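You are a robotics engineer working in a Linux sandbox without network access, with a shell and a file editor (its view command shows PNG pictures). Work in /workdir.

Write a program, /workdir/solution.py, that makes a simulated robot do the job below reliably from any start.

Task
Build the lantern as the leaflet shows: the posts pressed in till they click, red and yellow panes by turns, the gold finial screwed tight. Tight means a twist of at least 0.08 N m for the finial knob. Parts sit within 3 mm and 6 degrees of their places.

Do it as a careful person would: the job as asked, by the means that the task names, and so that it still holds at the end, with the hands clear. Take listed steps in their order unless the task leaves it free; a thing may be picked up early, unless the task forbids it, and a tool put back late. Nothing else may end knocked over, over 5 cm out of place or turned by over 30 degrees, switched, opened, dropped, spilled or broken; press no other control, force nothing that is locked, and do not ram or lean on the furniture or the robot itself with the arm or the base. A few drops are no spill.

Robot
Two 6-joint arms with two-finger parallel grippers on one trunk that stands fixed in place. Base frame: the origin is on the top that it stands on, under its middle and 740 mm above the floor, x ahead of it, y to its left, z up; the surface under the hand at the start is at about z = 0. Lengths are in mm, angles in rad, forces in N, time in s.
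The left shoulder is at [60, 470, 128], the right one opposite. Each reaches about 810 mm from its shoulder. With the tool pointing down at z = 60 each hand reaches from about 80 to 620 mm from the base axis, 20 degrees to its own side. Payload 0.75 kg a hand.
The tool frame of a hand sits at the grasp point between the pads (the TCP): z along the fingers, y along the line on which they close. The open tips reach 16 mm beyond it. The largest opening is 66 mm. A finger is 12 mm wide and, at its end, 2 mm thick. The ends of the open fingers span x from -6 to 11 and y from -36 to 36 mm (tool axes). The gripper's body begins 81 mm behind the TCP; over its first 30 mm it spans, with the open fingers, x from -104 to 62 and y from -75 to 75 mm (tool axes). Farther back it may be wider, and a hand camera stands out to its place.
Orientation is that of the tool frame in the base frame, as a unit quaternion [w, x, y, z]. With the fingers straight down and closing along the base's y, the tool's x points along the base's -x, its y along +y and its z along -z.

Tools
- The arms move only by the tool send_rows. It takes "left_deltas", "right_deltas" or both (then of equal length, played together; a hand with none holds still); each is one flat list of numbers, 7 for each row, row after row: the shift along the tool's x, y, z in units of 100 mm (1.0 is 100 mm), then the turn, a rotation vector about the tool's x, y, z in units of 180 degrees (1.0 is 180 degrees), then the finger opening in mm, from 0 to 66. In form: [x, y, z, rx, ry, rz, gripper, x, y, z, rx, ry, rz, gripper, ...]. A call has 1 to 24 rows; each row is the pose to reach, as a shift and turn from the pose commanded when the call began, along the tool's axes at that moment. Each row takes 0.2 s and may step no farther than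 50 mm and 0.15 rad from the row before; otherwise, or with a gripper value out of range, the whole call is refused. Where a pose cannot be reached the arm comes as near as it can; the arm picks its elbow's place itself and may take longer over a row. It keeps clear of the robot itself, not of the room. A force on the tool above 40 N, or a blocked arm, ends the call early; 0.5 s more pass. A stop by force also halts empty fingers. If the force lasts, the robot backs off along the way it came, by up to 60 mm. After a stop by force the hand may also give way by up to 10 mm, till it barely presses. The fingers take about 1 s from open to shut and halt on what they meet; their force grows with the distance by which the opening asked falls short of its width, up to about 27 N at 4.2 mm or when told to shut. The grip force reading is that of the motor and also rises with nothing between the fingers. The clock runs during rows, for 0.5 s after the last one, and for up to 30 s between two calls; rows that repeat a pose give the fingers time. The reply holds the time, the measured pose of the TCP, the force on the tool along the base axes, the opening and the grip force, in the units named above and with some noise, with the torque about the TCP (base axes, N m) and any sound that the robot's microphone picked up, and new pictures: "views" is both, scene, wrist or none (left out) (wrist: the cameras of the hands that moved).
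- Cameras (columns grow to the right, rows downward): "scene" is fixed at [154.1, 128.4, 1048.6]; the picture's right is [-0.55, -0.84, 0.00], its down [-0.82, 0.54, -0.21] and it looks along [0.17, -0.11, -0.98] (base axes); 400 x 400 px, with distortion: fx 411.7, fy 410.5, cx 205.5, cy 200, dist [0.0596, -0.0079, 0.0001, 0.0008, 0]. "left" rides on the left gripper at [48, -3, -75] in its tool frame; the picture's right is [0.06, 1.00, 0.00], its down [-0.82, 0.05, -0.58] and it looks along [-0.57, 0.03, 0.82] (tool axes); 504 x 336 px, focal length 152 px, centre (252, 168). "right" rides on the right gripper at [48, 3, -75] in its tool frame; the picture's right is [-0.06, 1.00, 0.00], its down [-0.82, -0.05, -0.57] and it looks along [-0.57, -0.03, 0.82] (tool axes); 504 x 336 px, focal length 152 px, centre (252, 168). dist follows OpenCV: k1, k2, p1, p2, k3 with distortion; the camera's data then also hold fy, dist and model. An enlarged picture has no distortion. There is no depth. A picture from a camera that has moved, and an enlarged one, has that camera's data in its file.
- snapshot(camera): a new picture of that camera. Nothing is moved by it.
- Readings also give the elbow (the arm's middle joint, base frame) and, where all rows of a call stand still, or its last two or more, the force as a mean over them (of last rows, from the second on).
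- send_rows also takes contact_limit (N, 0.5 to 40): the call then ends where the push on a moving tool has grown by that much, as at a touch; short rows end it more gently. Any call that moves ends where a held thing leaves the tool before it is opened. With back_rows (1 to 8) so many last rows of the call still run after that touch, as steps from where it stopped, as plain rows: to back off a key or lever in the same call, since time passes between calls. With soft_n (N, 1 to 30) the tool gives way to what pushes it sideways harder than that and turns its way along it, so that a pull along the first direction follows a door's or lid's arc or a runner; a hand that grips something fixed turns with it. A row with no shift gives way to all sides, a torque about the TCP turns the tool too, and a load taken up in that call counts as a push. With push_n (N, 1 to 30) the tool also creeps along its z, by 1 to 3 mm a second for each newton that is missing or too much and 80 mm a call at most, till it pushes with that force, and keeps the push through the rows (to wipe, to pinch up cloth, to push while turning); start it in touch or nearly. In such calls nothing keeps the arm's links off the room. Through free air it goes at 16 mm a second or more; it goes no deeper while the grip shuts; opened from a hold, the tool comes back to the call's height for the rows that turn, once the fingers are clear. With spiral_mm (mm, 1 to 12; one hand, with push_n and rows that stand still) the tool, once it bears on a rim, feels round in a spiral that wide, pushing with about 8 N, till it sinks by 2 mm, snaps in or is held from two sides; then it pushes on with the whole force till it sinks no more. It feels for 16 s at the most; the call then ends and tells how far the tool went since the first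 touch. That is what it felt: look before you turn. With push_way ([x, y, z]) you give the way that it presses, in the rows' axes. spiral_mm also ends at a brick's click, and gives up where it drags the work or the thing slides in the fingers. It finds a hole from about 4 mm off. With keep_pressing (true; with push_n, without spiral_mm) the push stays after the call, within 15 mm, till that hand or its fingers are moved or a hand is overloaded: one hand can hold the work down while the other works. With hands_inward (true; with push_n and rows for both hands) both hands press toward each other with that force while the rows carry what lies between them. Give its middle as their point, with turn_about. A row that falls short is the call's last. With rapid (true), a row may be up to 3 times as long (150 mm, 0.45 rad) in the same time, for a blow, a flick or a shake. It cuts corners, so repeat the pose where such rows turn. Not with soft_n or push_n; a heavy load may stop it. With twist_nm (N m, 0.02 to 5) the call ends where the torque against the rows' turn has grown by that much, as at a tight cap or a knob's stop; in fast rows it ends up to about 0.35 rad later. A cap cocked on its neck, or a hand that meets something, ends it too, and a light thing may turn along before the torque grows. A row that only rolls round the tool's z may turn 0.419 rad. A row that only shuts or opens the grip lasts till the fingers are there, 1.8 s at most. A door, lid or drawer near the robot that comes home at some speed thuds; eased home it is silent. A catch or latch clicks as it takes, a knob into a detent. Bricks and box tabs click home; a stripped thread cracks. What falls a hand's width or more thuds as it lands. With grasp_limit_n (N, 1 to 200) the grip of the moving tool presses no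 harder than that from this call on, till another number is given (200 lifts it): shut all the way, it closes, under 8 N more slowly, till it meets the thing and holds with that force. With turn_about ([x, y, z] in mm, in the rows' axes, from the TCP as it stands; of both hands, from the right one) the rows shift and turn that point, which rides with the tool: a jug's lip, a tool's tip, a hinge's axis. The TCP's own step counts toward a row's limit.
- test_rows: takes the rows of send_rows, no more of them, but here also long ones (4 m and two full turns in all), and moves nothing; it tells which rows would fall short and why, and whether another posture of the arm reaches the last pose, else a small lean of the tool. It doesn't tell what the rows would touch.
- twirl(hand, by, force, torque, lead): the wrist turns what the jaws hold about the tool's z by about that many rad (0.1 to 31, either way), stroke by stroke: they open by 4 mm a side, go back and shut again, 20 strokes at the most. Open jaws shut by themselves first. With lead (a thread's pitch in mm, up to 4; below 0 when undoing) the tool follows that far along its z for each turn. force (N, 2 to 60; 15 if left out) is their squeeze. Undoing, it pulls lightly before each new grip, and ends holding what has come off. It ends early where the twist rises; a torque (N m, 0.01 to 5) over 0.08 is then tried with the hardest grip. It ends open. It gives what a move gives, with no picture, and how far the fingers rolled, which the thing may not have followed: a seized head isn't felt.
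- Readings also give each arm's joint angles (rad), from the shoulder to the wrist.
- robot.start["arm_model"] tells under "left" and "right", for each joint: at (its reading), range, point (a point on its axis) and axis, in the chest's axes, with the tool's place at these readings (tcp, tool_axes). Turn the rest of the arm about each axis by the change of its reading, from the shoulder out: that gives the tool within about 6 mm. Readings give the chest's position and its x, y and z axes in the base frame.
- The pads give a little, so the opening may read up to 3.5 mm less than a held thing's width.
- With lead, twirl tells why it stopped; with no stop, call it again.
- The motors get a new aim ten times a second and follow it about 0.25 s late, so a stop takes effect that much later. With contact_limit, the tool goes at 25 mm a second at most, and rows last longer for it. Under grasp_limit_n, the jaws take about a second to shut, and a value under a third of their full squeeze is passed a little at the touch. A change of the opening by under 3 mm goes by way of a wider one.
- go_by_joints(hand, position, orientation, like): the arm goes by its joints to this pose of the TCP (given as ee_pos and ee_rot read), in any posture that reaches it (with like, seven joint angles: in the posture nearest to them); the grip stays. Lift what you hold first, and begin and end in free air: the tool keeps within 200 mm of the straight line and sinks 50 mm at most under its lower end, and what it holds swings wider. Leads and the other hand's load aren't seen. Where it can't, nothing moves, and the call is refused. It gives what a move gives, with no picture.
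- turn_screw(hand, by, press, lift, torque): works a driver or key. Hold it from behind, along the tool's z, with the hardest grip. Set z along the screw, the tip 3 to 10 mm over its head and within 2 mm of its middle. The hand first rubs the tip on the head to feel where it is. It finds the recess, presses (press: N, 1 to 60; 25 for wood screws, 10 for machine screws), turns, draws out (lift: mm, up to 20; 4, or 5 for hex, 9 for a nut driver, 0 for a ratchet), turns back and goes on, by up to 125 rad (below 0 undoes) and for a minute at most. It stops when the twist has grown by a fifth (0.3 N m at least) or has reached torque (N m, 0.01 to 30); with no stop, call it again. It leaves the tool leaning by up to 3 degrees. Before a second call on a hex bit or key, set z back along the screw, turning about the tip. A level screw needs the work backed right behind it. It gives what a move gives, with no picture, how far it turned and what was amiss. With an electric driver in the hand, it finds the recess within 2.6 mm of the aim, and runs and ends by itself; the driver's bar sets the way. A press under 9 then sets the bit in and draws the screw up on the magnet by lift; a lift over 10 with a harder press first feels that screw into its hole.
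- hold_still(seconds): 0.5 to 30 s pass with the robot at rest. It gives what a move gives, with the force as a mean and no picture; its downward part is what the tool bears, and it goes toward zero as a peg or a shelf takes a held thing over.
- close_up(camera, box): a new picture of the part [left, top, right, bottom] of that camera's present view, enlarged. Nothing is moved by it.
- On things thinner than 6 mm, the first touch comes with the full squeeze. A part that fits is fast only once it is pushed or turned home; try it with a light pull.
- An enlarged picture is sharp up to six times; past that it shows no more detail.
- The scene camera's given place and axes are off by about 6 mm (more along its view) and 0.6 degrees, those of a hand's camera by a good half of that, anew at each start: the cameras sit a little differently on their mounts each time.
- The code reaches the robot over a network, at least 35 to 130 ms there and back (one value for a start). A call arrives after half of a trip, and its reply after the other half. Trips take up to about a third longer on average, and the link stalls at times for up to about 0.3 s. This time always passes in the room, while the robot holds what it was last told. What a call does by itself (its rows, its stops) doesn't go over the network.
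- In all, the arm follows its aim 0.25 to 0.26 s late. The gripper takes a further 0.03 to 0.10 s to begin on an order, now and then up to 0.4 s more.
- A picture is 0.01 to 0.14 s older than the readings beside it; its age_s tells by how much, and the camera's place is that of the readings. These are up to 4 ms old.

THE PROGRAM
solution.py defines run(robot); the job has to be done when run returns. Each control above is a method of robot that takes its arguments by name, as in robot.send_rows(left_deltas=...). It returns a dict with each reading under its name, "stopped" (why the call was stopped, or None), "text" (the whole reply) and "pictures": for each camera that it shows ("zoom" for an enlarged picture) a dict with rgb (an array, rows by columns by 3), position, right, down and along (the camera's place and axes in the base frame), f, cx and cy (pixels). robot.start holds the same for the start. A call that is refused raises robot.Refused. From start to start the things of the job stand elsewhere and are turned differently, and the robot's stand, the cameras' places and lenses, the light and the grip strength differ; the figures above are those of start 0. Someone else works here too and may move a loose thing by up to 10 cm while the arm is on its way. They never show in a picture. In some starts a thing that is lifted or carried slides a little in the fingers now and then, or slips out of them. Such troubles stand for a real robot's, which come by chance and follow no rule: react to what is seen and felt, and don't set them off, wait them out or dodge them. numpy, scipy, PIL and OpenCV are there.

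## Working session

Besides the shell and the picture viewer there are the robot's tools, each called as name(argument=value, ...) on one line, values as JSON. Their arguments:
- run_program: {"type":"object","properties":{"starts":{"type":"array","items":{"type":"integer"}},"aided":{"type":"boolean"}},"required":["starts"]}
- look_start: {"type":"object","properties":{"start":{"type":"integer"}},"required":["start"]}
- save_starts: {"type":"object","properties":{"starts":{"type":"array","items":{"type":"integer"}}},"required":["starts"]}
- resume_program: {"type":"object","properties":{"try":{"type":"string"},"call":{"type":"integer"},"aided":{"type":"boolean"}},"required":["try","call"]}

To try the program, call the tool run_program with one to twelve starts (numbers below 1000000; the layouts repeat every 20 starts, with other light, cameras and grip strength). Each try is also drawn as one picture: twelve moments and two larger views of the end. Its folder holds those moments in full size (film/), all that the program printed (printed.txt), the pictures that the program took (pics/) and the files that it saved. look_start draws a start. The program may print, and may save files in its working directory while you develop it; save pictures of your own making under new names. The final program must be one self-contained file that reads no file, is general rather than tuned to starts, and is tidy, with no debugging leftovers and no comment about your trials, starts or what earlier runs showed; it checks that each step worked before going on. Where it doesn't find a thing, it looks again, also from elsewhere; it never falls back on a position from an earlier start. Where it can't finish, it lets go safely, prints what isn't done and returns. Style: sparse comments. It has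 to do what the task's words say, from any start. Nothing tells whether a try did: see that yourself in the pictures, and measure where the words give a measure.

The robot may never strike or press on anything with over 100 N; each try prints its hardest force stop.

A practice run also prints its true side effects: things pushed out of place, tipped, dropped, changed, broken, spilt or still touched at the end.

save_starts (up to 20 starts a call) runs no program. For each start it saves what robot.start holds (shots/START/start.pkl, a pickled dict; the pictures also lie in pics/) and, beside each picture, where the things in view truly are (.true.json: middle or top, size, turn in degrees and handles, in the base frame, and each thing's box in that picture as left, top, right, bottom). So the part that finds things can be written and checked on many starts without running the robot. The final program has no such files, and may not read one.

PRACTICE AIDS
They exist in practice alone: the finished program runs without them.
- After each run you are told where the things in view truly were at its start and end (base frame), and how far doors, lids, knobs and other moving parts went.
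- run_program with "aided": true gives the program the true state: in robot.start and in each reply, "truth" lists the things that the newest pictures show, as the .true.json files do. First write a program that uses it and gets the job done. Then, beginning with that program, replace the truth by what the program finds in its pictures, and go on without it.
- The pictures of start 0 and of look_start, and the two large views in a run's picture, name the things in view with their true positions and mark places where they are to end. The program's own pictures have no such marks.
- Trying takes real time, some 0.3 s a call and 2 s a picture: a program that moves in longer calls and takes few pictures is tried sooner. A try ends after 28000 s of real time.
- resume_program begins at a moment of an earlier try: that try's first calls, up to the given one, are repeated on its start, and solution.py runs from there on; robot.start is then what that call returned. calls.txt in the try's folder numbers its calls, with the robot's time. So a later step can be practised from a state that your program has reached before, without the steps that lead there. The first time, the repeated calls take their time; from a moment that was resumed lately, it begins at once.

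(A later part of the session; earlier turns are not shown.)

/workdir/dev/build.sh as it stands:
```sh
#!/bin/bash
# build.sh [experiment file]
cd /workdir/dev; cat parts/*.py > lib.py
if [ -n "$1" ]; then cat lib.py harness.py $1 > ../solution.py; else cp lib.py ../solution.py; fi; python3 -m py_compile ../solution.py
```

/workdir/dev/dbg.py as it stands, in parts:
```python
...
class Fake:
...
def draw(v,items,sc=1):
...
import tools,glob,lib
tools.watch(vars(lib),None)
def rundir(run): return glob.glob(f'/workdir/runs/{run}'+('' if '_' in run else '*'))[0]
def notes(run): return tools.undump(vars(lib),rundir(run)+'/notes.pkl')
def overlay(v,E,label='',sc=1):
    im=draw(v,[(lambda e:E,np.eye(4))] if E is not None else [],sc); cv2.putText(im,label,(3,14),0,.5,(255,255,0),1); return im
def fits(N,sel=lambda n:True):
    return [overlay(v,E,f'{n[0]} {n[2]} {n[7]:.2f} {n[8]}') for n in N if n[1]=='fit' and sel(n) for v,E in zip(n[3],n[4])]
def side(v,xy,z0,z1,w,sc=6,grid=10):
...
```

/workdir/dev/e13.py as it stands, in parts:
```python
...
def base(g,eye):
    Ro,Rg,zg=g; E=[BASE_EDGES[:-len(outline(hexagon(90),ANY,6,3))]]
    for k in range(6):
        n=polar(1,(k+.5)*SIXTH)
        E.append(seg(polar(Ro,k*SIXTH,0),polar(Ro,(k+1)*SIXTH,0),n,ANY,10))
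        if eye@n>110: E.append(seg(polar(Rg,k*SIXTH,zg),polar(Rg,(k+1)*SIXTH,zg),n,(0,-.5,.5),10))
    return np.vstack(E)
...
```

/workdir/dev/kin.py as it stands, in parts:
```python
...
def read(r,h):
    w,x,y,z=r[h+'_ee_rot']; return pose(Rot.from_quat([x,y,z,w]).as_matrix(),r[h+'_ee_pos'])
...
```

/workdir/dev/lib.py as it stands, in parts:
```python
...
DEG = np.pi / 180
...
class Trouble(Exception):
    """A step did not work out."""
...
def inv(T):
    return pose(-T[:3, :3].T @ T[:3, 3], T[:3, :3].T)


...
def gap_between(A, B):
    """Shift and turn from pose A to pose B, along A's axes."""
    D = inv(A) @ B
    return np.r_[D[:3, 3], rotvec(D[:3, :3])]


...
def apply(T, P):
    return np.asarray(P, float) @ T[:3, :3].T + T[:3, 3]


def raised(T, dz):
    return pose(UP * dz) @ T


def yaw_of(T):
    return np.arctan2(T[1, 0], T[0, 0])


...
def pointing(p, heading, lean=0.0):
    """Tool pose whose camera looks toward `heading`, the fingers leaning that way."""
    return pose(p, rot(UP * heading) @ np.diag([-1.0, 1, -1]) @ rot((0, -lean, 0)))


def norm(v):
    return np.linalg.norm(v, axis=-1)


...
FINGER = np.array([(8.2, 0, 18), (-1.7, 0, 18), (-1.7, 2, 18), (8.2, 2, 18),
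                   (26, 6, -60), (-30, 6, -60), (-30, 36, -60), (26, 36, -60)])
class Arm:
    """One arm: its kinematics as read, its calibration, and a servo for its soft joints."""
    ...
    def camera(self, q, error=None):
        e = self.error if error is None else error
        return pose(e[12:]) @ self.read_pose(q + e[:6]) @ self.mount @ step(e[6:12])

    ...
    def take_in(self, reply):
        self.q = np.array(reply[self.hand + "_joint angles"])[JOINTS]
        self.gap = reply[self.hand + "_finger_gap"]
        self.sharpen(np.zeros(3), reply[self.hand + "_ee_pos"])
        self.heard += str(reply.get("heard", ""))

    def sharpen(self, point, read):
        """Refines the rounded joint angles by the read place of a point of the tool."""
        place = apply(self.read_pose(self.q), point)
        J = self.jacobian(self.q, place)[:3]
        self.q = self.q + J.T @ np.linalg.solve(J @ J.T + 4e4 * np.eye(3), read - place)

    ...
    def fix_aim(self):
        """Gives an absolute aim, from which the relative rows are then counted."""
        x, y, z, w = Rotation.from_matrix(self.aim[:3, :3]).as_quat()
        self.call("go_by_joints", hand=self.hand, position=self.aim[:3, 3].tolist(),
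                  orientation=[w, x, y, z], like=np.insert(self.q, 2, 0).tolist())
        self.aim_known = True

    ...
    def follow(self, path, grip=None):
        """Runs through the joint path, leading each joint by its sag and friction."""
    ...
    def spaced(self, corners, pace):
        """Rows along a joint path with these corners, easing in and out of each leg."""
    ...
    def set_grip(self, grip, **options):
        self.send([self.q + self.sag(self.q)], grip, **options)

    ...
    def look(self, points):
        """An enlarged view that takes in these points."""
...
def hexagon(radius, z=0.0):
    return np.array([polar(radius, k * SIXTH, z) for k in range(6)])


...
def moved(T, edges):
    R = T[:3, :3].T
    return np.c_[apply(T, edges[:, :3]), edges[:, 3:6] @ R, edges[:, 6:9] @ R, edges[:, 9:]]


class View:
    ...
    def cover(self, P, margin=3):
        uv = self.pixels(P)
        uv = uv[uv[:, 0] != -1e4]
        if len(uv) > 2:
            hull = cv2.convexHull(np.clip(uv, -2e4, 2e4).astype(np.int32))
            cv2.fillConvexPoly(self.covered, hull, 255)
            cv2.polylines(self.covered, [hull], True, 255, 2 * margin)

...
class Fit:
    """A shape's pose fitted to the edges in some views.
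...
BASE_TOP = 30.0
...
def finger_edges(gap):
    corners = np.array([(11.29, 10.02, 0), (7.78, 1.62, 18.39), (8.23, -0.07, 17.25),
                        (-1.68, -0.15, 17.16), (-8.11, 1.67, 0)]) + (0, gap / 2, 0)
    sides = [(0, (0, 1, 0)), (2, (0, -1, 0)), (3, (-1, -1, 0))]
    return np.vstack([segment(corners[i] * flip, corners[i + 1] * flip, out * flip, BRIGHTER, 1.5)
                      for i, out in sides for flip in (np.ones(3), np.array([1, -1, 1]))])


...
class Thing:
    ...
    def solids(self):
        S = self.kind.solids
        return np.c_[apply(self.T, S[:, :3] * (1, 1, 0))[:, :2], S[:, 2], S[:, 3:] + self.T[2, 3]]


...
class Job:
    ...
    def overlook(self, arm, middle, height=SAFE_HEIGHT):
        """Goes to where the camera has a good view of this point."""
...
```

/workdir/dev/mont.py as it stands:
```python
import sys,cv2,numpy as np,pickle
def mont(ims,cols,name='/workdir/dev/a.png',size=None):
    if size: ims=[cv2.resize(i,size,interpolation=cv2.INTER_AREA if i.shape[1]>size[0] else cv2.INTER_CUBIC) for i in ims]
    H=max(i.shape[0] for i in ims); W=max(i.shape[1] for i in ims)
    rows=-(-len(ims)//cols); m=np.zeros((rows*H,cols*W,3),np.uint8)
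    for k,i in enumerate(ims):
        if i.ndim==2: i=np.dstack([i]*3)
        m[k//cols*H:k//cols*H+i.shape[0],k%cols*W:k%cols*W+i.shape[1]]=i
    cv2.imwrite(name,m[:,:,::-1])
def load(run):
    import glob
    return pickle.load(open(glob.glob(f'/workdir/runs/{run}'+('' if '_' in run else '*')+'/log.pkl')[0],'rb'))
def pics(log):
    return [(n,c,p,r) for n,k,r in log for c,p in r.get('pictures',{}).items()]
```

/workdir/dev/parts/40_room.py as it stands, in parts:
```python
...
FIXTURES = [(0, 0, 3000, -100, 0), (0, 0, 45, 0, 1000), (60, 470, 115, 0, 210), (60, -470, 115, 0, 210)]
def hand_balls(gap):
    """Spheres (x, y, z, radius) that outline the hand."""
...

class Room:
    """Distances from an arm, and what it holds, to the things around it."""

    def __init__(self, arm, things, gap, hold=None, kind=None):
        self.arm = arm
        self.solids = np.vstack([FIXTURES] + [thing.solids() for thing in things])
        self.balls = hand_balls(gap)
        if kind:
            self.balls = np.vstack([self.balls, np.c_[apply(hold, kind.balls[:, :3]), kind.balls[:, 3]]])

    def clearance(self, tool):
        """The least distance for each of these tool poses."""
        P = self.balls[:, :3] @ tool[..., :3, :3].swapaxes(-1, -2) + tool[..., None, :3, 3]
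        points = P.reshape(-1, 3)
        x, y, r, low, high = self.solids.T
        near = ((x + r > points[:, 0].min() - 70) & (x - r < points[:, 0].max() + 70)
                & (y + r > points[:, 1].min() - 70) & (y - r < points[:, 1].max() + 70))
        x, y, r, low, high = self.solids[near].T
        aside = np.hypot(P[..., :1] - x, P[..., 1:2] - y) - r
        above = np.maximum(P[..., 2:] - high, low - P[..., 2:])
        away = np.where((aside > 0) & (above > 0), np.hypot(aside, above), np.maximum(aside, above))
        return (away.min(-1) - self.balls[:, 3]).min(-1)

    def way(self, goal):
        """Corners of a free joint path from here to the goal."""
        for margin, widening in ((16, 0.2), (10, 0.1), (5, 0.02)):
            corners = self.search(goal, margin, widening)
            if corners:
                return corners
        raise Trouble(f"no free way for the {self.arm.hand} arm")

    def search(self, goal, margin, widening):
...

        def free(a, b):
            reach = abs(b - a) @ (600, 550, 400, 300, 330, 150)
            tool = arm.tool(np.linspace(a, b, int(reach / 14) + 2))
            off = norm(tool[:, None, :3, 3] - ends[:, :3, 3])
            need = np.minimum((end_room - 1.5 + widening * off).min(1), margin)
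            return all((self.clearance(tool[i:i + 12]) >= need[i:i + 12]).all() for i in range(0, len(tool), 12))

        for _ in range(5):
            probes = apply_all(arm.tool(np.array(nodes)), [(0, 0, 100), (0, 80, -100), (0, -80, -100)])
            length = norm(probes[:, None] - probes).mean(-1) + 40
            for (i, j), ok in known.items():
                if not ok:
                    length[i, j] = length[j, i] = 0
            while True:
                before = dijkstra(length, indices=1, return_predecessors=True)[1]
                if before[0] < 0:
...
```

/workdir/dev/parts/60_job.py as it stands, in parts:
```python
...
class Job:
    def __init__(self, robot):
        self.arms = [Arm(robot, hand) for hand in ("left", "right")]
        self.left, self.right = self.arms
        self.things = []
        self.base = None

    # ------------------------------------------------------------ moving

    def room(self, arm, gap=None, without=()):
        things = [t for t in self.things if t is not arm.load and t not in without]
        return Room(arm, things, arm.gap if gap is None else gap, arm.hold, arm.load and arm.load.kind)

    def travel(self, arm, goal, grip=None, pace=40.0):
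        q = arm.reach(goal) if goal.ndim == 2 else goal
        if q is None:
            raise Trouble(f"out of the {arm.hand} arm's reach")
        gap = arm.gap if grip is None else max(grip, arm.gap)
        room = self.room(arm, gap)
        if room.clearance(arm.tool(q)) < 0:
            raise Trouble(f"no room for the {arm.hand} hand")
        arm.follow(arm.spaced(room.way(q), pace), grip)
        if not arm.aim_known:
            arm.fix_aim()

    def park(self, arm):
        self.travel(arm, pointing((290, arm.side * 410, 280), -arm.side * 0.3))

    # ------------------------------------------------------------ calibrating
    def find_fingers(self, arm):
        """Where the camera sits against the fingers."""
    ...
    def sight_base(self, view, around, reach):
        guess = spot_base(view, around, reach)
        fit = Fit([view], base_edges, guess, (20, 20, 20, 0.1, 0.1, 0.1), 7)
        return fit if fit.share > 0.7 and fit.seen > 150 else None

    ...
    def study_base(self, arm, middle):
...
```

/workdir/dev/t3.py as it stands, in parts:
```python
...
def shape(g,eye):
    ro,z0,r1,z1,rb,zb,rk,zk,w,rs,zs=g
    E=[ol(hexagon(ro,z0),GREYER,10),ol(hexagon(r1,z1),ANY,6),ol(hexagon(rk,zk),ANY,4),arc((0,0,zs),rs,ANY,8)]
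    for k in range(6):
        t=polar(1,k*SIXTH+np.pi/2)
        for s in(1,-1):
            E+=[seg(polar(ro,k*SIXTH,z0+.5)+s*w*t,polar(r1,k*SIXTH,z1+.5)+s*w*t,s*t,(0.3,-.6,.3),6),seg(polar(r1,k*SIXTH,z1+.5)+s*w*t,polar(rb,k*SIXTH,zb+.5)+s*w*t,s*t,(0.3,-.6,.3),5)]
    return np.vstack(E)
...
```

```bash
cd /workdir/dev; cp -r parts parts_old2; python3 - <<'E'
import re
p='parts/40_room.py'; s=open(p).read()
old=s[s.index('class Room:'):s.index('    def clearance(self, tool):')]
new='''class Room:
    """Distances from an arm, and what it holds, to the things around it."""

    def __init__(self, arm, things, gap, hold=None, kind=None):
        self.arm = arm
        self.solids = np.vstack([FIXTURES] + [thing.solids() for thing in things])
        self.balls = hand_balls(gap)
        if kind:
            self.balls = np.vstack([self.balls, np.c_[apply(hold, kind.balls[:, :3]), kind.balls[:, 3]]])

    def lowest(self, tool):
        return (tool[..., 2, :3] @ self.balls[:, :3].T - self.balls[:, 3]).min(-1) + tool[..., 2, 3]

'''
s=s.replace(old,new)
old=s[s.index('    def way(self, goal):'):s.index('        for _ in range(5):')]
new='''    def way(self, goal, floor):
        """Corners of a free joint path from here to the goal, over `floor` but for its ends."""
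        for margin, widening in ((16, 0.2), (10, 0.1), (5, 0.02)):
            corners = self.search(goal, floor, margin, widening)
            if corners:
                return corners
        raise Trouble(f"no free way for the {self.arm.hand} arm")

    def search(self, goal, floor, margin, widening):
        """A lazy roadmap; near its ends the path may be as tight as they are."""
        arm, rng = self.arm, np.random.default_rng(margin)
        nodes = [arm.q, goal]
        ends = arm.tool(np.array(nodes))
        end_room, end_low = self.clearance(ends), self.lowest(ends)
        known = {}
        for q, T, low in zip(nodes[:], ends, end_low):
            q = arm.reach(raised(T, floor + 8 - low), q) if low < floor else None
            nodes += [] if q is None else [q]

        def free(a, b):
            reach = abs(b - a) @ (600, 550, 400, 300, 330, 150)
            tool = arm.tool(np.linspace(a, b, int(reach / 14) + 2))
            off = tool[:, None, :3, 3] - ends[:, :3, 3]
            if (self.lowest(tool) < np.minimum((end_low - 4 + 5 * widening * norm(off[..., :2])).min(1), floor)).any():
                return False
            need = np.minimum((end_room - 1.5 + widening * norm(off)).min(1), margin)
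            return all((self.clearance(tool[i:i + 12]) >= need[i:i + 12]).all() for i in range(0, len(tool), 12))

'''
s=s.replace(old,new)
open(p,'w').write(s)

p='parts/60_job.py'; s=open(p).read()
s=s.replace('''        self.base = None

''','''        self.base = None
        self.floor = 175.0

''',1)
s=s.replace('''        arm.follow(arm.spaced(room.way(q), pace), grip)
        if not arm.aim_known:
            arm.fix_aim()
''','''        arm.follow(arm.spaced(room.way(q, self.floor), pace), grip)
        arm.fix_aim()
''')
s=s.replace('''    def park(self, arm):
        self.travel(arm, pointing((290, arm.side * 410, 280), -arm.side * 0.3))
''','''    def park(self, arm, grip=None):
        self.travel(arm, pointing((290, arm.side * 410, 280), -arm.side * 0.3), grip)
''')
s+='''
    def find_base(self, arm):
        for x, y in ((300, -40), (400, -40), (200, -40), (300, -170), (300, 100)):
            middle = np.array([x, y, BASE_TOP])
            self.overlook(arm, middle + (60, 0, 0), 270)
            fit = self.sight_base(arm.look(middle + hexagon(200)), middle, 140)
            if fit:
                return np.r_[fit.T[:2, 3], BASE_TOP]
        raise Trouble("the base is not to be seen")
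'''
open(p,'w').write(s)
E
cat > logger.py <<'E'
import pickle, time, numpy as np, cv2, tools
class Proxy:
    def __init__(s,robot):
        s._r=robot; s.start=robot.start; s.Refused=robot.Refused; s.t0=time.time(); s.offset=0; s.n=0; s.last=robot.start
        s._log=open('log.pkl','wb'); s._notes=open('notes.pkl','wb'); s._trace=open('trace.txt','w'); s._put('start',{},robot.start)
    def _put(s,n,k,r):
        pickle.dump((n,k,{a:b for a,b in r.items() if a!='pictures'}),s._log); s._log.flush()
    def __getattr__(s,n):
        f=getattr(s._r,n)
        def g(**k):
            s.n+=1
            r=f(**k); s._put(n,k,r)
            if 'time' in r: s.last=r
            if r.get('heard') or r.get('stopped'): s.say('   <%s>'%n,r.get('heard') or '',(r.get('stopped') or '')[:150])
            return r
        return g
    def calls(s): return s.n+s.offset
    def say(s,*a): print('[%d %.0fs]'%(s.calls(),s.last.get('time',0)),*a,file=s._trace,flush=True)
    def note(s,*a): tools.dump((s.calls(),)+a,s._notes); s._notes.flush()
    def save(s): s.say('real time',round(time.time()-s.t0),'cpu',round(time.process_time()))
E
cat > tools.py <<'E'
import pickle, types, numpy as np, copy, cv2
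NAMES=('Job','Arm','Thing','View','Fit','Sight','Seat','Survey','Lantern')
def dump(o,f):
    class P(pickle.Pickler):
        def persistent_id(s,x):
            n=type(x).__name__
            if n=='Proxy': return ('robot',)
            if n=='Kind': return ('kind',x.name)
            if isinstance(x,(type,types.FunctionType)) and x.__name__ in NAMES: return ('name',x.__name__)
    P(f).dump(o)
def undump(G,f,R=None):
    class U(pickle.Unpickler):
        def persistent_load(s,p):
            if p[0]=='robot': return R
            if p[0]=='kind': return [v for v in G.values() if type(v).__name__=='Kind' and v.name==p[1]][0]
            return G[p[1]]
    return U(f).load()
def stream(G,path):
    f=open(path,'rb')
    while True:
        try: yield undump(G,f)
        except EOFError: return
def store(job,name,n):
    with open(f'cp_{name}.pkl','wb') as f: dump((job,n),f)
def restore(G,path,R): return undump(G,open(path,'rb'),R)
def slim(G):
    View=G['View']
    def get(s):
        d={k:(v if k!='arm' else getattr(v,'hand',v)) for k,v in s.__dict__.items() if k not in('light','tints')}
        for k in('rgb','covered'): d[k]=cv2.imencode('.png',d[k],[cv2.IMWRITE_PNG_COMPRESSION,1])[1].tobytes()
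        return d
    def put(s,d):
        for k in('rgb','covered'):
            if isinstance(d[k],bytes): d[k]=cv2.imdecode(np.frombuffer(d[k],np.uint8),-1)
        s.__dict__.update(d)
        if 'light' not in vars(View): s.light=(s.rgb.astype(np.float32)/255)**2.2
    View.__getstate__=get; View.__setstate__=put
E
cat > harness.py <<'E'


import sys, pickle, time, traceback, os, glob
sys.path.insert(0,'/workdir/dev')
from logger import Proxy
import tools
cv2.setNumThreads(1)
np.set_printoptions(suppress=True,linewidth=200,precision=2)
K6=np.array([1,1,1,57.3,57.3,57.3])
class H:
    R=None
def say(*a): H.R.say(*a)
def begin(robot,resume=None):
    R=H.R=Proxy(robot); tools.slim(globals())
    if resume is None: return Job(R)
    job,n=tools.restore(globals(),resume,R); R.offset=n
    for a in job.arms: a.take_in(robot.start)
    return job
def checkpoint(job,name): tools.store(job,name,H.R.calls()); say('checkpoint',name)
def after(cls,name):
    def deco(f):
        old=getattr(cls,name)
        def new(*a,**k):
            r=old(*a,**k); f(r,*a,**k); return r
        setattr(cls,name,new)
    return deco
def note_fit(name,view,shape,guess,fit,*more):
    H.R.note('fit',name,view,moved(fit.T,shape(apply(inv(fit.T),view.T[:3,3]))),guess,fit.T,fit.share,fit.seen,*more)
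def guarded(body,resume=None):
    def run(robot):
        job=begin(robot,resume)
        try: body(job)
        except Exception:
            say(traceback.format_exc()); print(traceback.format_exc().splitlines()[-1]); checkpoint(job,'fail')
        finally: H.R.save()
    return run
E
python3 - <<'E'
p='/workdir/dev/dbg.py'; s=open(p).read()
s=s.replace("tools.watch(vars(lib),None)","tools.slim(vars(lib))")
s=s.replace("def notes(run): return tools.undump(vars(lib),rundir(run)+'/notes.pkl')","def notes(run): return tools.stream(vars(lib),rundir(run)+'/notes.pkl')\ndef calls(run): return list(tools.stream({},rundir(run)+'/log.pkl'))\ndef cp(run,name): return tools.restore(vars(lib),rundir(run)+f'/cp_{name}.pkl',None)[0]")
s=s.replace("    return [overlay(v,E,f'{n[0]} {n[2]} {n[7]:.2f} {n[8]}') for n in N if n[1]=='fit' and sel(n) for v,E in zip(n[3],n[4])]","    return [overlay(n[3],n[4],f'{n[0]} {n[2]} {n[7]:.2f} {n[8]}') for n in N if n[1]=='fit' and sel(n)]")
open(p,'w').write(s)
E
cat > x14.py <<'E'
@after(Job,'sight_base')
def _(fit,job,view,around,reach):
    H.R.note('sight',view,around,reach,fit and fit.T); say('sight',fit and (fit.T[:3,3],round(fit.share,2),fit.seen))
def body(job):
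    for a in job.arms:
        job.park(a,44); job.find_fingers(a); say(a.hand,gap_between(a.mount,a.lens)*K6); a.set_grip(66)
    middle=job.find_base(job.right)
    for a in job.arms[::-1]:
        job.study_base(a,middle); say(a.hand,a.error*np.r_[[57.3]*6,K6,1,1,1],job.base.T[:3,3],yaw_of(job.base.T)/DEG)
        s=a.side
        for k,(x,y,z,h,l) in enumerate(((330,110,290,0,20),(440,250,270,-35,5),(330,340,290,-10,20),(170,250,290,0,0),(230,150,290,40,0))):
            try: job.travel(a,pointing((x,s*y,z),s*h*DEG,l*DEG))
            except Trouble as e: say(k,e); continue
            for box in ([0,0,504,336],[0,10,252,178],[252,10,504,178]):
                p=(a.robot.close_up(camera=a.hand,box=box)['pictures']['zoom'] if box[1] else a.robot.snapshot(camera=a.hand)['pictures'][a.hand])
                a.sharpen(a.mount[:3,3],p['position']); v=View(p,a.camera(a.q)); v.q,v.arm,v.tool=a.q,a,a.tool()
                for side in (1,-1): v.cover(apply(v.tool,(FINGER+(0,a.gap/2,0))*(1,side,1)))
                H.R.note('survey',a.hand,k,box,v)
        job.park(a)
    H.R.note('scene',job.left.robot.snapshot(camera='scene')['pictures']['scene'])
    checkpoint(job,'cal')
run=guarded(body)
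E
./build.sh x14.py
```

```text
(no output)
```

run_program(starts=[0,1,2,3,4,5,6,7,8,9])

```text
start 0: the program ran to its end; ended at 155 s after 116 calls; force stops 0; side effects: none; picture: runs/024_start0/film.png
truly, at the start (base frame, mm): electric candle middle [451.0, -21.0, 36.0], turned -78.0 degrees; red pane middle [397.0, -265.0, 71.0], turned -86.0 degrees; red pane middle [438.0, -262.0, 71.0], turned -86.0 degrees; yellow pane middle [443.0, -342.0, 71.0], turned -86.0 degrees; red pane middle [483.0, -260.0, 71.0], turned -86.0 degrees; yellow pane middle [488.0, -339.0, 71.0], turned -86.0 degrees; lantern frame middle [191.0, 188.0, 7.0], turned -35.0 degrees; lantern roof middle [187.0, -296.0, 35.0], turned 13.0 degrees; lantern post middle [404.0, 239.0, 79.0], turned 110.0 degrees; lantern post middle [422.0, 190.0, 79.0], turned 110.0 degrees; lantern post middle [440.0, 142.0, 79.0], turned 110.0 degrees; lantern post middle [453.0, 257.0, 79.0], turned 110.0 degrees; lantern post middle [471.0, 208.0, 79.0], turned 110.0 degrees; lantern post middle [489.0, 160.0, 79.0], turned 110.0 degrees; finial knob middle [326.0, -220.0, 22.0], turned 84.0 degrees; post holder middle [447.0, 199.0, 9.0], turned -70.0 degrees
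truly, at the end (base frame, mm): electric candle middle [451.0, -21.0, 36.0], turned -78.0 degrees; red pane middle [397.0, -265.0, 71.0], turned -86.0 degrees; yellow pane middle [399.0, -345.0, 71.0], turned -86.0 degrees; red pane middle [438.0, -262.0, 71.0], turned -86.0 degrees; yellow pane middle [443.0, -342.0, 71.0], turned -86.0 degrees; red pane middle [483.0, -260.0, 71.0], turned -86.0 degrees; yellow pane middle [488.0, -339.0, 71.0], turned -86.0 degrees; lantern frame middle [191.0, 188.0, 7.0], turned -35.0 degrees; lantern roof middle [187.0, -296.0, 35.0], turned 13.0 degrees; lantern post middle [404.0, 239.0, 79.0], turned 110.0 degrees; lantern post middle [422.0, 190.0, 79.0], turned 110.0 degrees; lantern post middle [440.0, 142.0, 79.0], turned 110.0 degrees; lantern post middle [453.0, 257.0, 79.0], turned 110.0 degrees; lantern post middle [471.0, 208.0, 79.0], turned 110.0 degrees; lantern post middle [489.0, 160.0, 79.0], turned 110.0 degrees; finial knob middle [326.0, -220.0, 22.0], turned 84.0 degrees

start 1: the program ran to its end; ended at 157 s after 116 calls; force stops 0; side effects: none; picture: runs/024_start1/film.png
truly, at the start (base frame, mm): electric candle middle [489.0, 118.0, 36.0], turned -14.0 degrees; red pane middle [376.0, -261.0, 71.0], turned -73.0 degrees; yellow pane middle [396.0, -339.0, 71.0], turned -73.0 degrees; red pane middle [416.0, -249.0, 71.0], turned -73.0 degrees; yellow pane middle [439.0, -325.0, 71.0], turned -73.0 degrees; red pane middle [459.0, -236.0, 71.0], turned -73.0 degrees; yellow pane middle [482.0, -312.0, 71.0], turned -73.0 degrees; lantern frame middle [157.0, 164.0, 7.0], turned 99.0 degrees; lantern roof middle [188.0, -290.0, 35.0], turned -18.0 degrees; lantern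 post middle [363.0, 243.0, 79.0], turned 96.0 degrees; lantern post middle [369.0, 192.0, 79.0], turned 96.0 degrees; lantern post middle [374.0, 140.0, 79.0], turned 96.0 degrees; lantern post middle [414.0, 249.0, 79.0], turned 96.0 degrees; lantern post middle [420.0, 197.0, 79.0], turned 96.0 degrees; lantern post middle [426.0, 146.0, 79.0], turned 96.0 degrees; finial knob middle [288.0, 124.0, 22.0], turned -159.0 degrees
truly, at the end (base frame, mm): electric candle middle [489.0, 118.0, 36.0], turned -14.0 degrees; red pane middle [376.0, -261.0, 71.0], turned -73.0 degrees; yellow pane middle [396.0, -339.0, 71.0], turned -73.0 degrees; red pane middle [416.0, -249.0, 71.0], turned -73.0 degrees; yellow pane middle [439.0, -325.0, 71.0], turned -73.0 degrees; red pane middle [459.0, -236.0, 71.0], turned -73.0 degrees; yellow pane middle [482.0, -312.0, 71.0], turned -73.0 degrees; lantern frame middle [157.0, 164.0, 7.0], turned 99.0 degrees; lantern roof middle [188.0, -290.0, 35.0], turned -18.0 degrees; lantern post middle [363.0, 243.0, 79.0], turned 96.0 degrees; lantern post middle [369.0, 192.0, 79.0], turned 96.0 degrees; lantern post middle [374.0, 140.0, 79.0], turned 96.0 degrees; lantern post middle [414.0, 249.0, 79.0], turned 96.0 degrees; lantern post middle [420.0, 197.0, 79.0], turned 96.0 degrees; lantern post middle [426.0, 146.0, 79.0], turned 96.0 degrees; finial knob middle [288.0, 124.0, 22.0], turned -159.0 degrees

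start 2: the program ran to its end; ended at 149 s after 116 calls; force stops 0; side effects: none; picture: runs/024_start2/film.png
truly, at the start (base frame, mm): electric candle middle [432.0, -78.0, 36.0], turned -50.0 degrees; red pane middle [405.0, -268.0, 71.0], turned -72.0 degrees; yellow pane middle [426.0, -345.0, 71.0], turned -72.0 degrees; red pane middle [444.0, -255.0, 71.0], turned -72.0 degrees; yellow pane middle [469.0, -331.0, 71.0], turned -72.0 degrees; red pane middle [487.0, -241.0, 71.0], turned -72.0 degrees; yellow pane middle [512.0, -317.0, 71.0], turned -72.0 degrees; lantern frame middle [143.0, 247.0, 7.0], turned 169.0 degrees; lantern roof middle [230.0, -251.0, 35.0], turned 111.0 degrees; lantern post middle [397.0, 263.0, 79.0], turned 68.0 degrees; lantern post middle [378.0, 215.0, 79.0], turned 68.0 degrees; lantern post middle [359.0, 166.0, 79.0], turned 68.0 degrees; lantern post middle [445.0, 244.0, 79.0], turned 68.0 degrees; lantern post middle [426.0, 196.0, 79.0], turned 68.0 degrees; lantern post middle [407.0, 147.0, 79.0], turned 68.0 degrees; finial knob middle [410.0, 64.0, 22.0], turned -83.0 degrees
truly, at the end (base frame, mm): electric candle middle [432.0, -78.0, 36.0], turned -50.0 degrees; red pane middle [405.0, -268.0, 71.0], turned -72.0 degrees; yellow pane middle [426.0, -345.0, 71.0], turned -72.0 degrees; red pane middle [444.0, -255.0, 71.0], turned -72.0 degrees; yellow pane middle [469.0, -331.0, 71.0], turned -72.0 degrees; red pane middle [487.0, -241.0, 71.0], turned -72.0 degrees; yellow pane middle [512.0, -317.0, 71.0], turned -72.0 degrees; lantern frame middle [143.0, 247.0, 7.0], turned 169.0 degrees; lantern roof middle [230.0, -251.0, 35.0], turned 111.0 degrees; lantern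 post middle [397.0, 263.0, 79.0], turned 68.0 degrees; lantern post middle [378.0, 215.0, 79.0], turned 68.0 degrees; lantern post middle [359.0, 166.0, 79.0], turned 68.0 degrees; lantern post middle [445.0, 244.0, 79.0], turned 68.0 degrees; lantern post middle [426.0, 196.0, 79.0], turned 68.0 degrees; lantern post middle [407.0, 147.0, 79.0], turned 68.0 degrees; finial knob middle [410.0, 64.0, 22.0], turned -83.0 degrees

start 3: the program ran to its end; ended at 156 s after 116 calls; force stops 0; side effects: none; picture: runs/024_start3/film.png
truly, at the start (base frame, mm): electric candle middle [483.0, 278.0, 36.0], turned -163.0 degrees; red pane middle [322.0, -210.0, 71.0], turned -81.0 degrees; yellow pane middle [331.0, -289.0, 71.0], turned -81.0 degrees; red pane middle [363.0, -203.0, 71.0], turned -81.0 degrees; yellow pane middle [375.0, -282.0, 71.0], turned -81.0 degrees; red pane middle [407.0, -196.0, 71.0], turned -81.0 degrees; yellow pane middle [420.0, -275.0, 71.0], turned -81.0 degrees; lantern frame middle [207.0, 237.0, 7.0], turned -84.0 degrees; lantern roof middle [60.0, -227.0, 35.0], turned 1.0 degrees; lantern post middle [341.0, 268.0, 79.0], turned 101.0 degrees; lantern post middle [351.0, 217.0, 79.0], turned 101.0 degrees; lantern post middle [360.0, 166.0, 79.0], turned 101.0 degrees; lantern post middle [392.0, 278.0, 79.0], turned 101.0 degrees; lantern post middle [402.0, 227.0, 79.0], turned 101.0 degrees; lantern post middle [412.0, 176.0, 79.0], turned 101.0 degrees; finial knob middle [243.0, -182.0, 22.0], turned -169.0 degrees
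truly, at the end (base frame, mm): electric candle middle [483.0, 278.0, 36.0], turned -163.0 degrees; red pane middle [322.0, -210.0, 71.0], turned -81.0 degrees; yellow pane middle [331.0, -289.0, 71.0], turned -81.0 degrees; red pane middle [363.0, -203.0, 71.0], turned -81.0 degrees; yellow pane middle [375.0, -282.0, 71.0], turned -81.0 degrees; red pane middle [407.0, -196.0, 71.0], turned -81.0 degrees; yellow pane middle [420.0, -275.0, 71.0], turned -81.0 degrees; lantern frame middle [207.0, 237.0, 7.0], turned -84.0 degrees; lantern roof middle [60.0, -227.0, 35.0], turned 1.0 degrees; lantern post middle [341.0, 268.0, 79.0], turned 101.0 degrees; lantern post middle [351.0, 217.0, 79.0], turned 101.0 degrees; lantern post middle [360.0, 166.0, 79.0], turned 101.0 degrees; lantern post middle [392.0, 278.0, 79.0], turned 101.0 degrees; lantern post middle [402.0, 227.0, 79.0], turned 101.0 degrees; lantern post middle [412.0, 176.0, 79.0], turned 101.0 degrees; finial knob middle [243.0, -182.0, 22.0], turned -169.0 degrees

start 4: the program ran to its end; ended at 10 s after 8 calls; force stops 0; side effects: none; picture: runs/024_start4/film.png
truly, at the start (base frame, mm): electric candle middle [607.0, 242.0, 36.0], turned -68.0 degrees; red pane middle [403.0, -292.0, 71.0], turned -99.0 degrees; yellow pane middle [388.0, -370.0, 71.0], turned -99.0 degrees; red pane middle [445.0, -298.0, 71.0], turned -99.0 degrees; yellow pane middle [432.0, -377.0, 71.0], turned -99.0 degrees; red pane middle [489.0, -305.0, 71.0], turned -99.0 degrees; yellow pane middle [476.0, -384.0, 71.0], turned -99.0 degrees; lantern frame middle [184.0, 174.0, 7.0], turned -162.0 degrees; lantern roof middle [137.0, -305.0, 35.0], turned 161.0 degrees; lantern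 post middle [385.0, 274.0, 79.0], turned 77.0 degrees; lantern post middle [373.0, 223.0, 79.0], turned 77.0 degrees; lantern post middle [361.0, 173.0, 79.0], turned 77.0 degrees; lantern post middle [436.0, 262.0, 79.0], turned 77.0 degrees; lantern post middle [424.0, 211.0, 79.0], turned 77.0 degrees; lantern post middle [412.0, 161.0, 79.0], turned 77.0 degrees; finial knob middle [452.0, 95.0, 22.0], turned 101.0 degrees
truly, at the end (base frame, mm): electric candle middle [607.0, 242.0, 36.0], turned -68.0 degrees; red pane middle [403.0, -292.0, 71.0], turned -99.0 degrees; yellow pane middle [388.0, -370.0, 71.0], turned -99.0 degrees; red pane middle [445.0, -298.0, 71.0], turned -99.0 degrees; yellow pane middle [432.0, -377.0, 71.0], turned -99.0 degrees; red pane middle [489.0, -305.0, 71.0], turned -99.0 degrees; yellow pane middle [476.0, -384.0, 71.0], turned -99.0 degrees; lantern frame middle [184.0, 174.0, 7.0], turned -162.0 degrees; lantern roof middle [137.0, -305.0, 35.0], turned 161.0 degrees; lantern post middle [385.0, 274.0, 79.0], turned 77.0 degrees; lantern post middle [373.0, 223.0, 79.0], turned 77.0 degrees; lantern post middle [361.0, 173.0, 79.0], turned 77.0 degrees; lantern post middle [436.0, 262.0, 79.0], turned 77.0 degrees; lantern post middle [424.0, 211.0, 79.0], turned 77.0 degrees; lantern post middle [412.0, 161.0, 79.0], turned 77.0 degrees; finial knob middle [452.0, 95.0, 22.0], turned 101.0 degrees
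<run_path>.Trouble: cannot make out the left fingers

start 5: the program ran to its end; ended at 154 s after 116 calls; force stops 0; side effects: none; picture: runs/024_start5/film.png
truly, at the start (base frame, mm): electric candle middle [414.0, -71.0, 36.0], turned 130.0 degrees; red pane middle [371.0, -285.0, 71.0], turned -87.0 degrees; yellow pane middle [372.0, -365.0, 71.0], turned -87.0 degrees; red pane middle [412.0, -282.0, 71.0], turned -87.0 degrees; yellow pane middle [417.0, -362.0, 71.0], turned -87.0 degrees; red pane middle [457.0, -280.0, 71.0], turned -87.0 degrees; yellow pane middle [462.0, -360.0, 71.0], turned -87.0 degrees; lantern frame middle [183.0, 154.0, 7.0], turned -69.0 degrees; lantern roof middle [182.0, -282.0, 35.0], turned 82.0 degrees; lantern post middle [475.0, 181.0, 79.0], turned 87.0 degrees; lantern post middle [472.0, 129.0, 79.0], turned 87.0 degrees; lantern post middle [469.0, 78.0, 79.0], turned 87.0 degrees; lantern post middle [527.0, 178.0, 79.0], turned 87.0 degrees; lantern post middle [524.0, 126.0, 79.0], turned 87.0 degrees; lantern post middle [521.0, 74.0, 79.0], turned 87.0 degrees; finial knob middle [523.0, -292.0, 22.0], turned 38.0 degrees
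truly, at the end (base frame, mm): electric candle middle [414.0, -71.0, 36.0], turned 130.0 degrees; red pane middle [371.0, -285.0, 71.0], turned -87.0 degrees; yellow pane middle [372.0, -365.0, 71.0], turned -87.0 degrees; red pane middle [412.0, -282.0, 71.0], turned -87.0 degrees; yellow pane middle [417.0, -362.0, 71.0], turned -87.0 degrees; red pane middle [457.0, -280.0, 71.0], turned -87.0 degrees; yellow pane middle [462.0, -360.0, 71.0], turned -87.0 degrees; lantern frame middle [183.0, 154.0, 7.0], turned -69.0 degrees; lantern roof middle [182.0, -282.0, 35.0], turned 82.0 degrees; lantern post middle [475.0, 181.0, 79.0], turned 87.0 degrees; lantern post middle [472.0, 129.0, 79.0], turned 87.0 degrees; lantern post middle [469.0, 78.0, 79.0], turned 87.0 degrees; lantern post middle [527.0, 178.0, 79.0], turned 87.0 degrees; lantern post middle [524.0, 126.0, 79.0], turned 87.0 degrees; lantern post middle [521.0, 74.0, 79.0], turned 87.0 degrees; finial knob middle [523.0, -292.0, 22.0], turned 38.0 degrees

start 6: the program ran to its end; ended at 154 s after 116 calls; force stops 0; side effects: none; picture: runs/024_start6/film.png
truly, at the start (base frame, mm): electric candle middle [356.0, -208.0, 36.0], turned 52.0 degrees; red pane middle [373.0, -326.0, 71.0], turned -88.0 degrees; yellow pane middle [373.0, -406.0, 71.0], turned -88.0 degrees; red pane middle [414.0, -325.0, 71.0], turned -88.0 degrees; yellow pane middle [418.0, -405.0, 71.0], turned -88.0 degrees; red pane middle [459.0, -323.0, 71.0], turned -88.0 degrees; yellow pane middle [463.0, -403.0, 71.0], turned -88.0 degrees; lantern frame middle [157.0, 181.0, 7.0], turned -1.0 degrees; lantern roof middle [64.0, -194.0, 35.0], turned 17.0 degrees; lantern post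 middle [394.0, 217.0, 79.0], turned 88.0 degrees; lantern post middle [393.0, 165.0, 79.0], turned 88.0 degrees; lantern post middle [391.0, 113.0, 79.0], turned 88.0 degrees; lantern post middle [446.0, 215.0, 79.0], turned 88.0 degrees; lantern post middle [445.0, 163.0, 79.0], turned 88.0 degrees; lantern post middle [443.0, 111.0, 79.0], turned 88.0 degrees; finial knob middle [547.0, 193.0, 22.0], turned -162.0 degrees
truly, at the end (base frame, mm): electric candle middle [356.0, -208.0, 36.0], turned 52.0 degrees; red pane middle [373.0, -326.0, 71.0], turned -88.0 degrees; yellow pane middle [373.0, -406.0, 71.0], turned -88.0 degrees; red pane middle [414.0, -325.0, 71.0], turned -88.0 degrees; yellow pane middle [418.0, -405.0, 71.0], turned -88.0 degrees; red pane middle [459.0, -323.0, 71.0], turned -88.0 degrees; yellow pane middle [463.0, -403.0, 71.0], turned -88.0 degrees; lantern frame middle [157.0, 181.0, 7.0], turned -1.0 degrees; lantern roof middle [64.0, -194.0, 35.0], turned 17.0 degrees; lantern post middle [394.0, 217.0, 79.0], turned 88.0 degrees; lantern post middle [393.0, 165.0, 79.0], turned 88.0 degrees; lantern post middle [391.0, 113.0, 79.0], turned 88.0 degrees; lantern post middle [446.0, 215.0, 79.0], turned 88.0 degrees; lantern post middle [445.0, 163.0, 79.0], turned 88.0 degrees; lantern post middle [443.0, 111.0, 79.0], turned 88.0 degrees; finial knob middle [547.0, 193.0, 22.0], turned -162.0 degrees

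start 7: the program ran to its end; ended at 153 s after 116 calls; force stops 0; side effects: none; picture: runs/024_start7/film.png
truly, at the start (base frame, mm): electric candle middle [521.0, -91.0, 36.0], turned -180.0 degrees; red pane middle [438.0, -228.0, 71.0], turned -102.0 degrees; yellow pane middle [418.0, -306.0, 71.0], turned -102.0 degrees; red pane middle [479.0, -237.0, 71.0], turned -102.0 degrees; yellow pane middle [462.0, -315.0, 71.0], turned -102.0 degrees; red pane middle [522.0, -246.0, 71.0], turned -102.0 degrees; yellow pane middle [506.0, -325.0, 71.0], turned -102.0 degrees; lantern frame middle [135.0, 219.0, 7.0], turned 2.0 degrees; lantern roof middle [102.0, -282.0, 35.0], turned 100.0 degrees; lantern post middle [394.0, 264.0, 79.0], turned 94.0 degrees; lantern post middle [398.0, 212.0, 79.0], turned 94.0 degrees; lantern post middle [401.0, 160.0, 79.0], turned 94.0 degrees; lantern post middle [446.0, 267.0, 79.0], turned 94.0 degrees; lantern post middle [450.0, 215.0, 79.0], turned 94.0 degrees; lantern post middle [453.0, 163.0, 79.0], turned 94.0 degrees; finial knob middle [546.0, 230.0, 22.0], turned -5.0 degrees
truly, at the end (base frame, mm): electric candle middle [521.0, -91.0, 36.0], turned -180.0 degrees; red pane middle [438.0, -228.0, 71.0], turned -102.0 degrees; yellow pane middle [418.0, -306.0, 71.0], turned -102.0 degrees; red pane middle [479.0, -237.0, 71.0], turned -102.0 degrees; yellow pane middle [462.0, -315.0, 71.0], turned -102.0 degrees; red pane middle [522.0, -246.0, 71.0], turned -102.0 degrees; yellow pane middle [506.0, -325.0, 71.0], turned -102.0 degrees; lantern frame middle [135.0, 219.0, 7.0], turned 2.0 degrees; lantern roof middle [102.0, -282.0, 35.0], turned 100.0 degrees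; lantern post middle [394.0, 264.0, 79.0], turned 94.0 degrees; lantern post middle [398.0, 212.0, 79.0], turned 94.0 degrees; lantern post middle [401.0, 160.0, 79.0], turned 94.0 degrees; lantern post middle [446.0, 267.0, 79.0], turned 94.0 degrees; lantern post middle [450.0, 215.0, 79.0], turned 94.0 degrees; lantern post middle [453.0, 163.0, 79.0], turned 94.0 degrees; finial knob middle [546.0, 230.0, 22.0], turned -5.0 degrees

start 8: the program ran to its end; ended at 162 s after 116 calls; force stops 0; side effects: none; picture: runs/024_start8/film.png
truly, at the start (base frame, mm): red pane middle [398.0, -258.0, 71.0], turned -64.0 degrees; yellow pane middle [429.0, -331.0, 71.0], turned -64.0 degrees; red pane middle [435.0, -240.0, 71.0], turned -64.0 degrees; yellow pane middle [470.0, -312.0, 71.0], turned -64.0 degrees; red pane middle [476.0, -220.0, 71.0], turned -64.0 degrees; yellow pane middle [510.0, -292.0, 71.0], turned -64.0 degrees; lantern frame middle [229.0, 231.0, 7.0], turned 88.0 degrees; lantern roof middle [69.0, -204.0, 35.0], turned -153.0 degrees; lantern post middle [385.0, 228.0, 79.0], turned 92.0 degrees; lantern post middle [387.0, 176.0, 79.0], turned 92.0 degrees; lantern post middle [388.0, 124.0, 79.0], turned 92.0 degrees; lantern post middle [437.0, 230.0, 79.0], turned 92.0 degrees; lantern post middle [439.0, 178.0, 79.0], turned 92.0 degrees; lantern post middle [440.0, 126.0, 79.0], turned 92.0 degrees; finial knob middle [514.0, 49.0, 22.0], turned -9.0 degrees; lantern base middle [285.0, -20.0, 15.0], turned -90.0 degrees
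truly, at the end (base frame, mm): electric candle middle [503.0, 333.0, 36.0], turned 8.0 degrees; red pane middle [398.0, -258.0, 71.0], turned -64.0 degrees; yellow pane middle [429.0, -331.0, 71.0], turned -64.0 degrees; red pane middle [435.0, -240.0, 71.0], turned -64.0 degrees; yellow pane middle [470.0, -312.0, 71.0], turned -64.0 degrees; red pane middle [476.0, -220.0, 71.0], turned -64.0 degrees; yellow pane middle [510.0, -292.0, 71.0], turned -64.0 degrees; lantern frame middle [229.0, 231.0, 7.0], turned 88.0 degrees; lantern roof middle [69.0, -204.0, 35.0], turned -153.0 degrees; lantern post middle [385.0, 228.0, 79.0], turned 92.0 degrees; lantern post middle [387.0, 176.0, 79.0], turned 92.0 degrees; lantern post middle [388.0, 124.0, 79.0], turned 92.0 degrees; lantern post middle [437.0, 230.0, 79.0], turned 92.0 degrees; lantern post middle [439.0, 178.0, 79.0], turned 92.0 degrees; lantern post middle [440.0, 126.0, 79.0], turned 92.0 degrees; finial knob middle [514.0, 49.0, 22.0], turned -9.0 degrees

start 9: the program ran to its end; ended at 160 s after 116 calls; force stops 0; side effects: none; picture: runs/024_start9/film.png
truly, at the start (base frame, mm): electric candle middle [430.0, -119.0, 36.0], turned 116.0 degrees; red pane middle [361.0, -295.0, 71.0], turned -117.0 degrees; yellow pane middle [322.0, -365.0, 71.0], turned -117.0 degrees; red pane middle [398.0, -314.0, 71.0], turned -117.0 degrees; yellow pane middle [362.0, -386.0, 71.0], turned -117.0 degrees; red pane middle [438.0, -334.0, 71.0], turned -117.0 degrees; yellow pane middle [402.0, -406.0, 71.0], turned -117.0 degrees; lantern frame middle [183.0, 207.0, 7.0], turned 66.0 degrees; lantern roof middle [156.0, -287.0, 35.0], turned -30.0 degrees; lantern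 post middle [377.0, 244.0, 79.0], turned 94.0 degrees; lantern post middle [380.0, 192.0, 79.0], turned 94.0 degrees; lantern post middle [383.0, 140.0, 79.0], turned 94.0 degrees; lantern post middle [429.0, 248.0, 79.0], turned 94.0 degrees; lantern post middle [432.0, 196.0, 79.0], turned 94.0 degrees; lantern post middle [435.0, 144.0, 79.0], turned 94.0 degrees; finial knob middle [631.0, -292.0, 22.0], turned -163.0 degrees
truly, at the end (base frame, mm): electric candle middle [430.0, -119.0, 36.0], turned 116.0 degrees; red pane middle [361.0, -295.0, 71.0], turned -117.0 degrees; yellow pane middle [322.0, -365.0, 71.0], turned -117.0 degrees; red pane middle [398.0, -314.0, 71.0], turned -117.0 degrees; yellow pane middle [362.0, -386.0, 71.0], turned -117.0 degrees; red pane middle [438.0, -334.0, 71.0], turned -117.0 degrees; yellow pane middle [402.0, -406.0, 71.0], turned -117.0 degrees; lantern frame middle [183.0, 207.0, 7.0], turned 66.0 degrees; lantern roof middle [156.0, -287.0, 35.0], turned -30.0 degrees; lantern post middle [377.0, 244.0, 79.0], turned 94.0 degrees; lantern post middle [380.0, 192.0, 79.0], turned 94.0 degrees; lantern post middle [383.0, 140.0, 79.0], turned 94.0 degrees; lantern post middle [429.0, 248.0, 79.0], turned 94.0 degrees; lantern post middle [432.0, 196.0, 79.0], turned 94.0 degrees; lantern post middle [435.0, 144.0, 79.0], turned 94.0 degrees; finial knob middle [631.0, -292.0, 22.0], turned -163.0 degrees
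```

```bash
cd /workdir/runs; for s in 0 1 2 3 5 6 7 8 9; do echo $s $(grep -c 'sight (' 024_start$s/trace.txt) $(grep -c 'sight None' 024_start$s/trace.txt) $(grep -E 'left \[.*\] \[' 024_start$s/trace.txt | sed 's/.*\] \[/[/') $(tail -1 024_start$s/trace.txt); done; cat 024_start4/trace.txt | tail -5; ls 024_start4/pics; cd ../dev; python3 - <<'E'
from mont import *
import glob
mont([cv2.imread(f)[:,:,::-1] for f in sorted(glob.glob('/workdir/runs/024_start4/pics/*zoom*.png'))],3)
E
```

```text
0 17 0 [280.06 -71.94 30. ] 29.76570968840499 [116 154s] real time 150 cpu 5
1 17 0 [279.97 -72.71 30. ] 29.607959740620952 [116 157s] real time 163 cpu 5
2 17 0 [297.5 -23.49 30. ] 29.30787273902409 [116 149s] real time 149 cpu 5
3 17 0 [284.25 -18.06 30. ] 30.43938374707279 [116 156s] real time 160 cpu 5
5 17 0 [295.16 -72.97 30. ] 29.609562084506294 [116 154s] real time 150 cpu 5
6 17 0 [293.36 -73.14 30. ] 29.379248276818153 [116 154s] real time 160 cpu 5
7 17 0 [291.95 -23.49 30. ] 29.687896533322782 [116 153s] real time 155 cpu 5
8 17 0 [283.74 -23.39 30. ] 29.47308919528255 [116 162s] real time 156 cpu 5
9 17 0 [284.82 -72.11 30. ] 29.814119882953168 [116 160s] real time 152 cpu 5
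    raise Trouble(f"cannot make out the {arm.hand} fingers")
<run_path>.Trouble: cannot make out the left fingers

[8 10s] checkpoint fail
[8 10s] real time 11 cpu 1
000_left.json
000_left.png
000_right.json
000_right.png
000_scene.json
000_scene.png
003_zoom.json
003_zoom.png
006_zoom.json
006_zoom.png
008_zoom.json
008_zoom.png
```

View /workdir/dev/a.png

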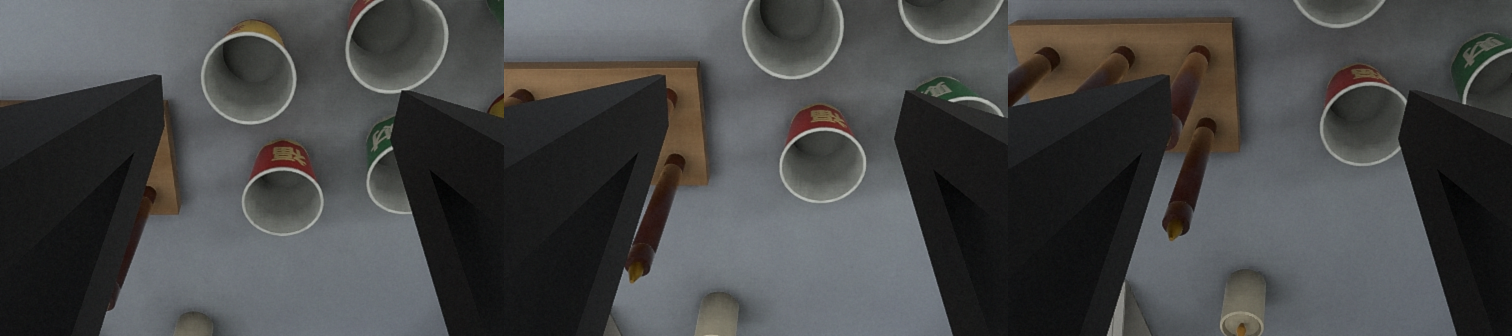

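```bash
cd /workdir/dev; cat > t5.py <<'E'
from dbg import *
import json
ims=[]
for s in (4,0,1,2,3,5,6,7,8,9):
    d=f'/workdir/runs/024_start{s}'; L=calls(f'024_start{s}')
    st=dict(L[0][2]); st['pictures']={h:dict(json.load(open(f'{d}/pics/000_{h}.json')),rgb=np.zeros((336,504,3))) for h in('left','right')}
    if s==4: print(st['pictures']['left'].keys())
    for i,(n,k,r) in enumerate(L[:12]):
        if n=='close_up':
            h=k['camera']; a=Arm(Fake(st),h); p=dict(json.load(open(f'{d}/pics/{i:03d}_zoom.json')),rgb=cv2.imread(f'{d}/pics/{i:03d}_zoom.png')[:,:,::-1])
            gap=[x[2][h+'_finger_gap'] for x in L[:i] if h+'_finger_gap' in x[2]][-1]
            v=View(p,a.mount); E=finger_edges(gap); f=Fit([v],lambda e:E,np.eye(4),(6,6,8,1e-4,1e-4,1e-4),7); print(s,h,gap,f.T[:3,3],round(f.share,2),f.seen)
            if s==4: ims.append(draw(v,[(lambda e:E,f.T)]))
mont(ims,3)
E
python3 t5.py
```

```text
dict_keys(['position', 'right', 'down', 'along', 'f', 'cx', 'cy', 'age_s', 'rgb'])
4 left 44.1 [0.53 1.59 4.27] 0.31 62Traceback (most recent call last):
  File "/workdir/dev/t5.py", line 10, in <module>
    h=k['camera']; a=Arm(Fake(st),h); p=dict(json.load(open(f'{d}/pics/{i:03d}_zoom.json')),rgb=cv2.imread(f'{d}/pics/{i:03d}_zoom.png')[:,:,::-1])
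                                                       ~~~~^^^^^^^^^^^^^^^^^^^^^^^^^^^^^^^
FileNotFoundError: [Errno 2] No such file or directory: '/workdir/runs/024_start4/pics/005_zoom.json'
```

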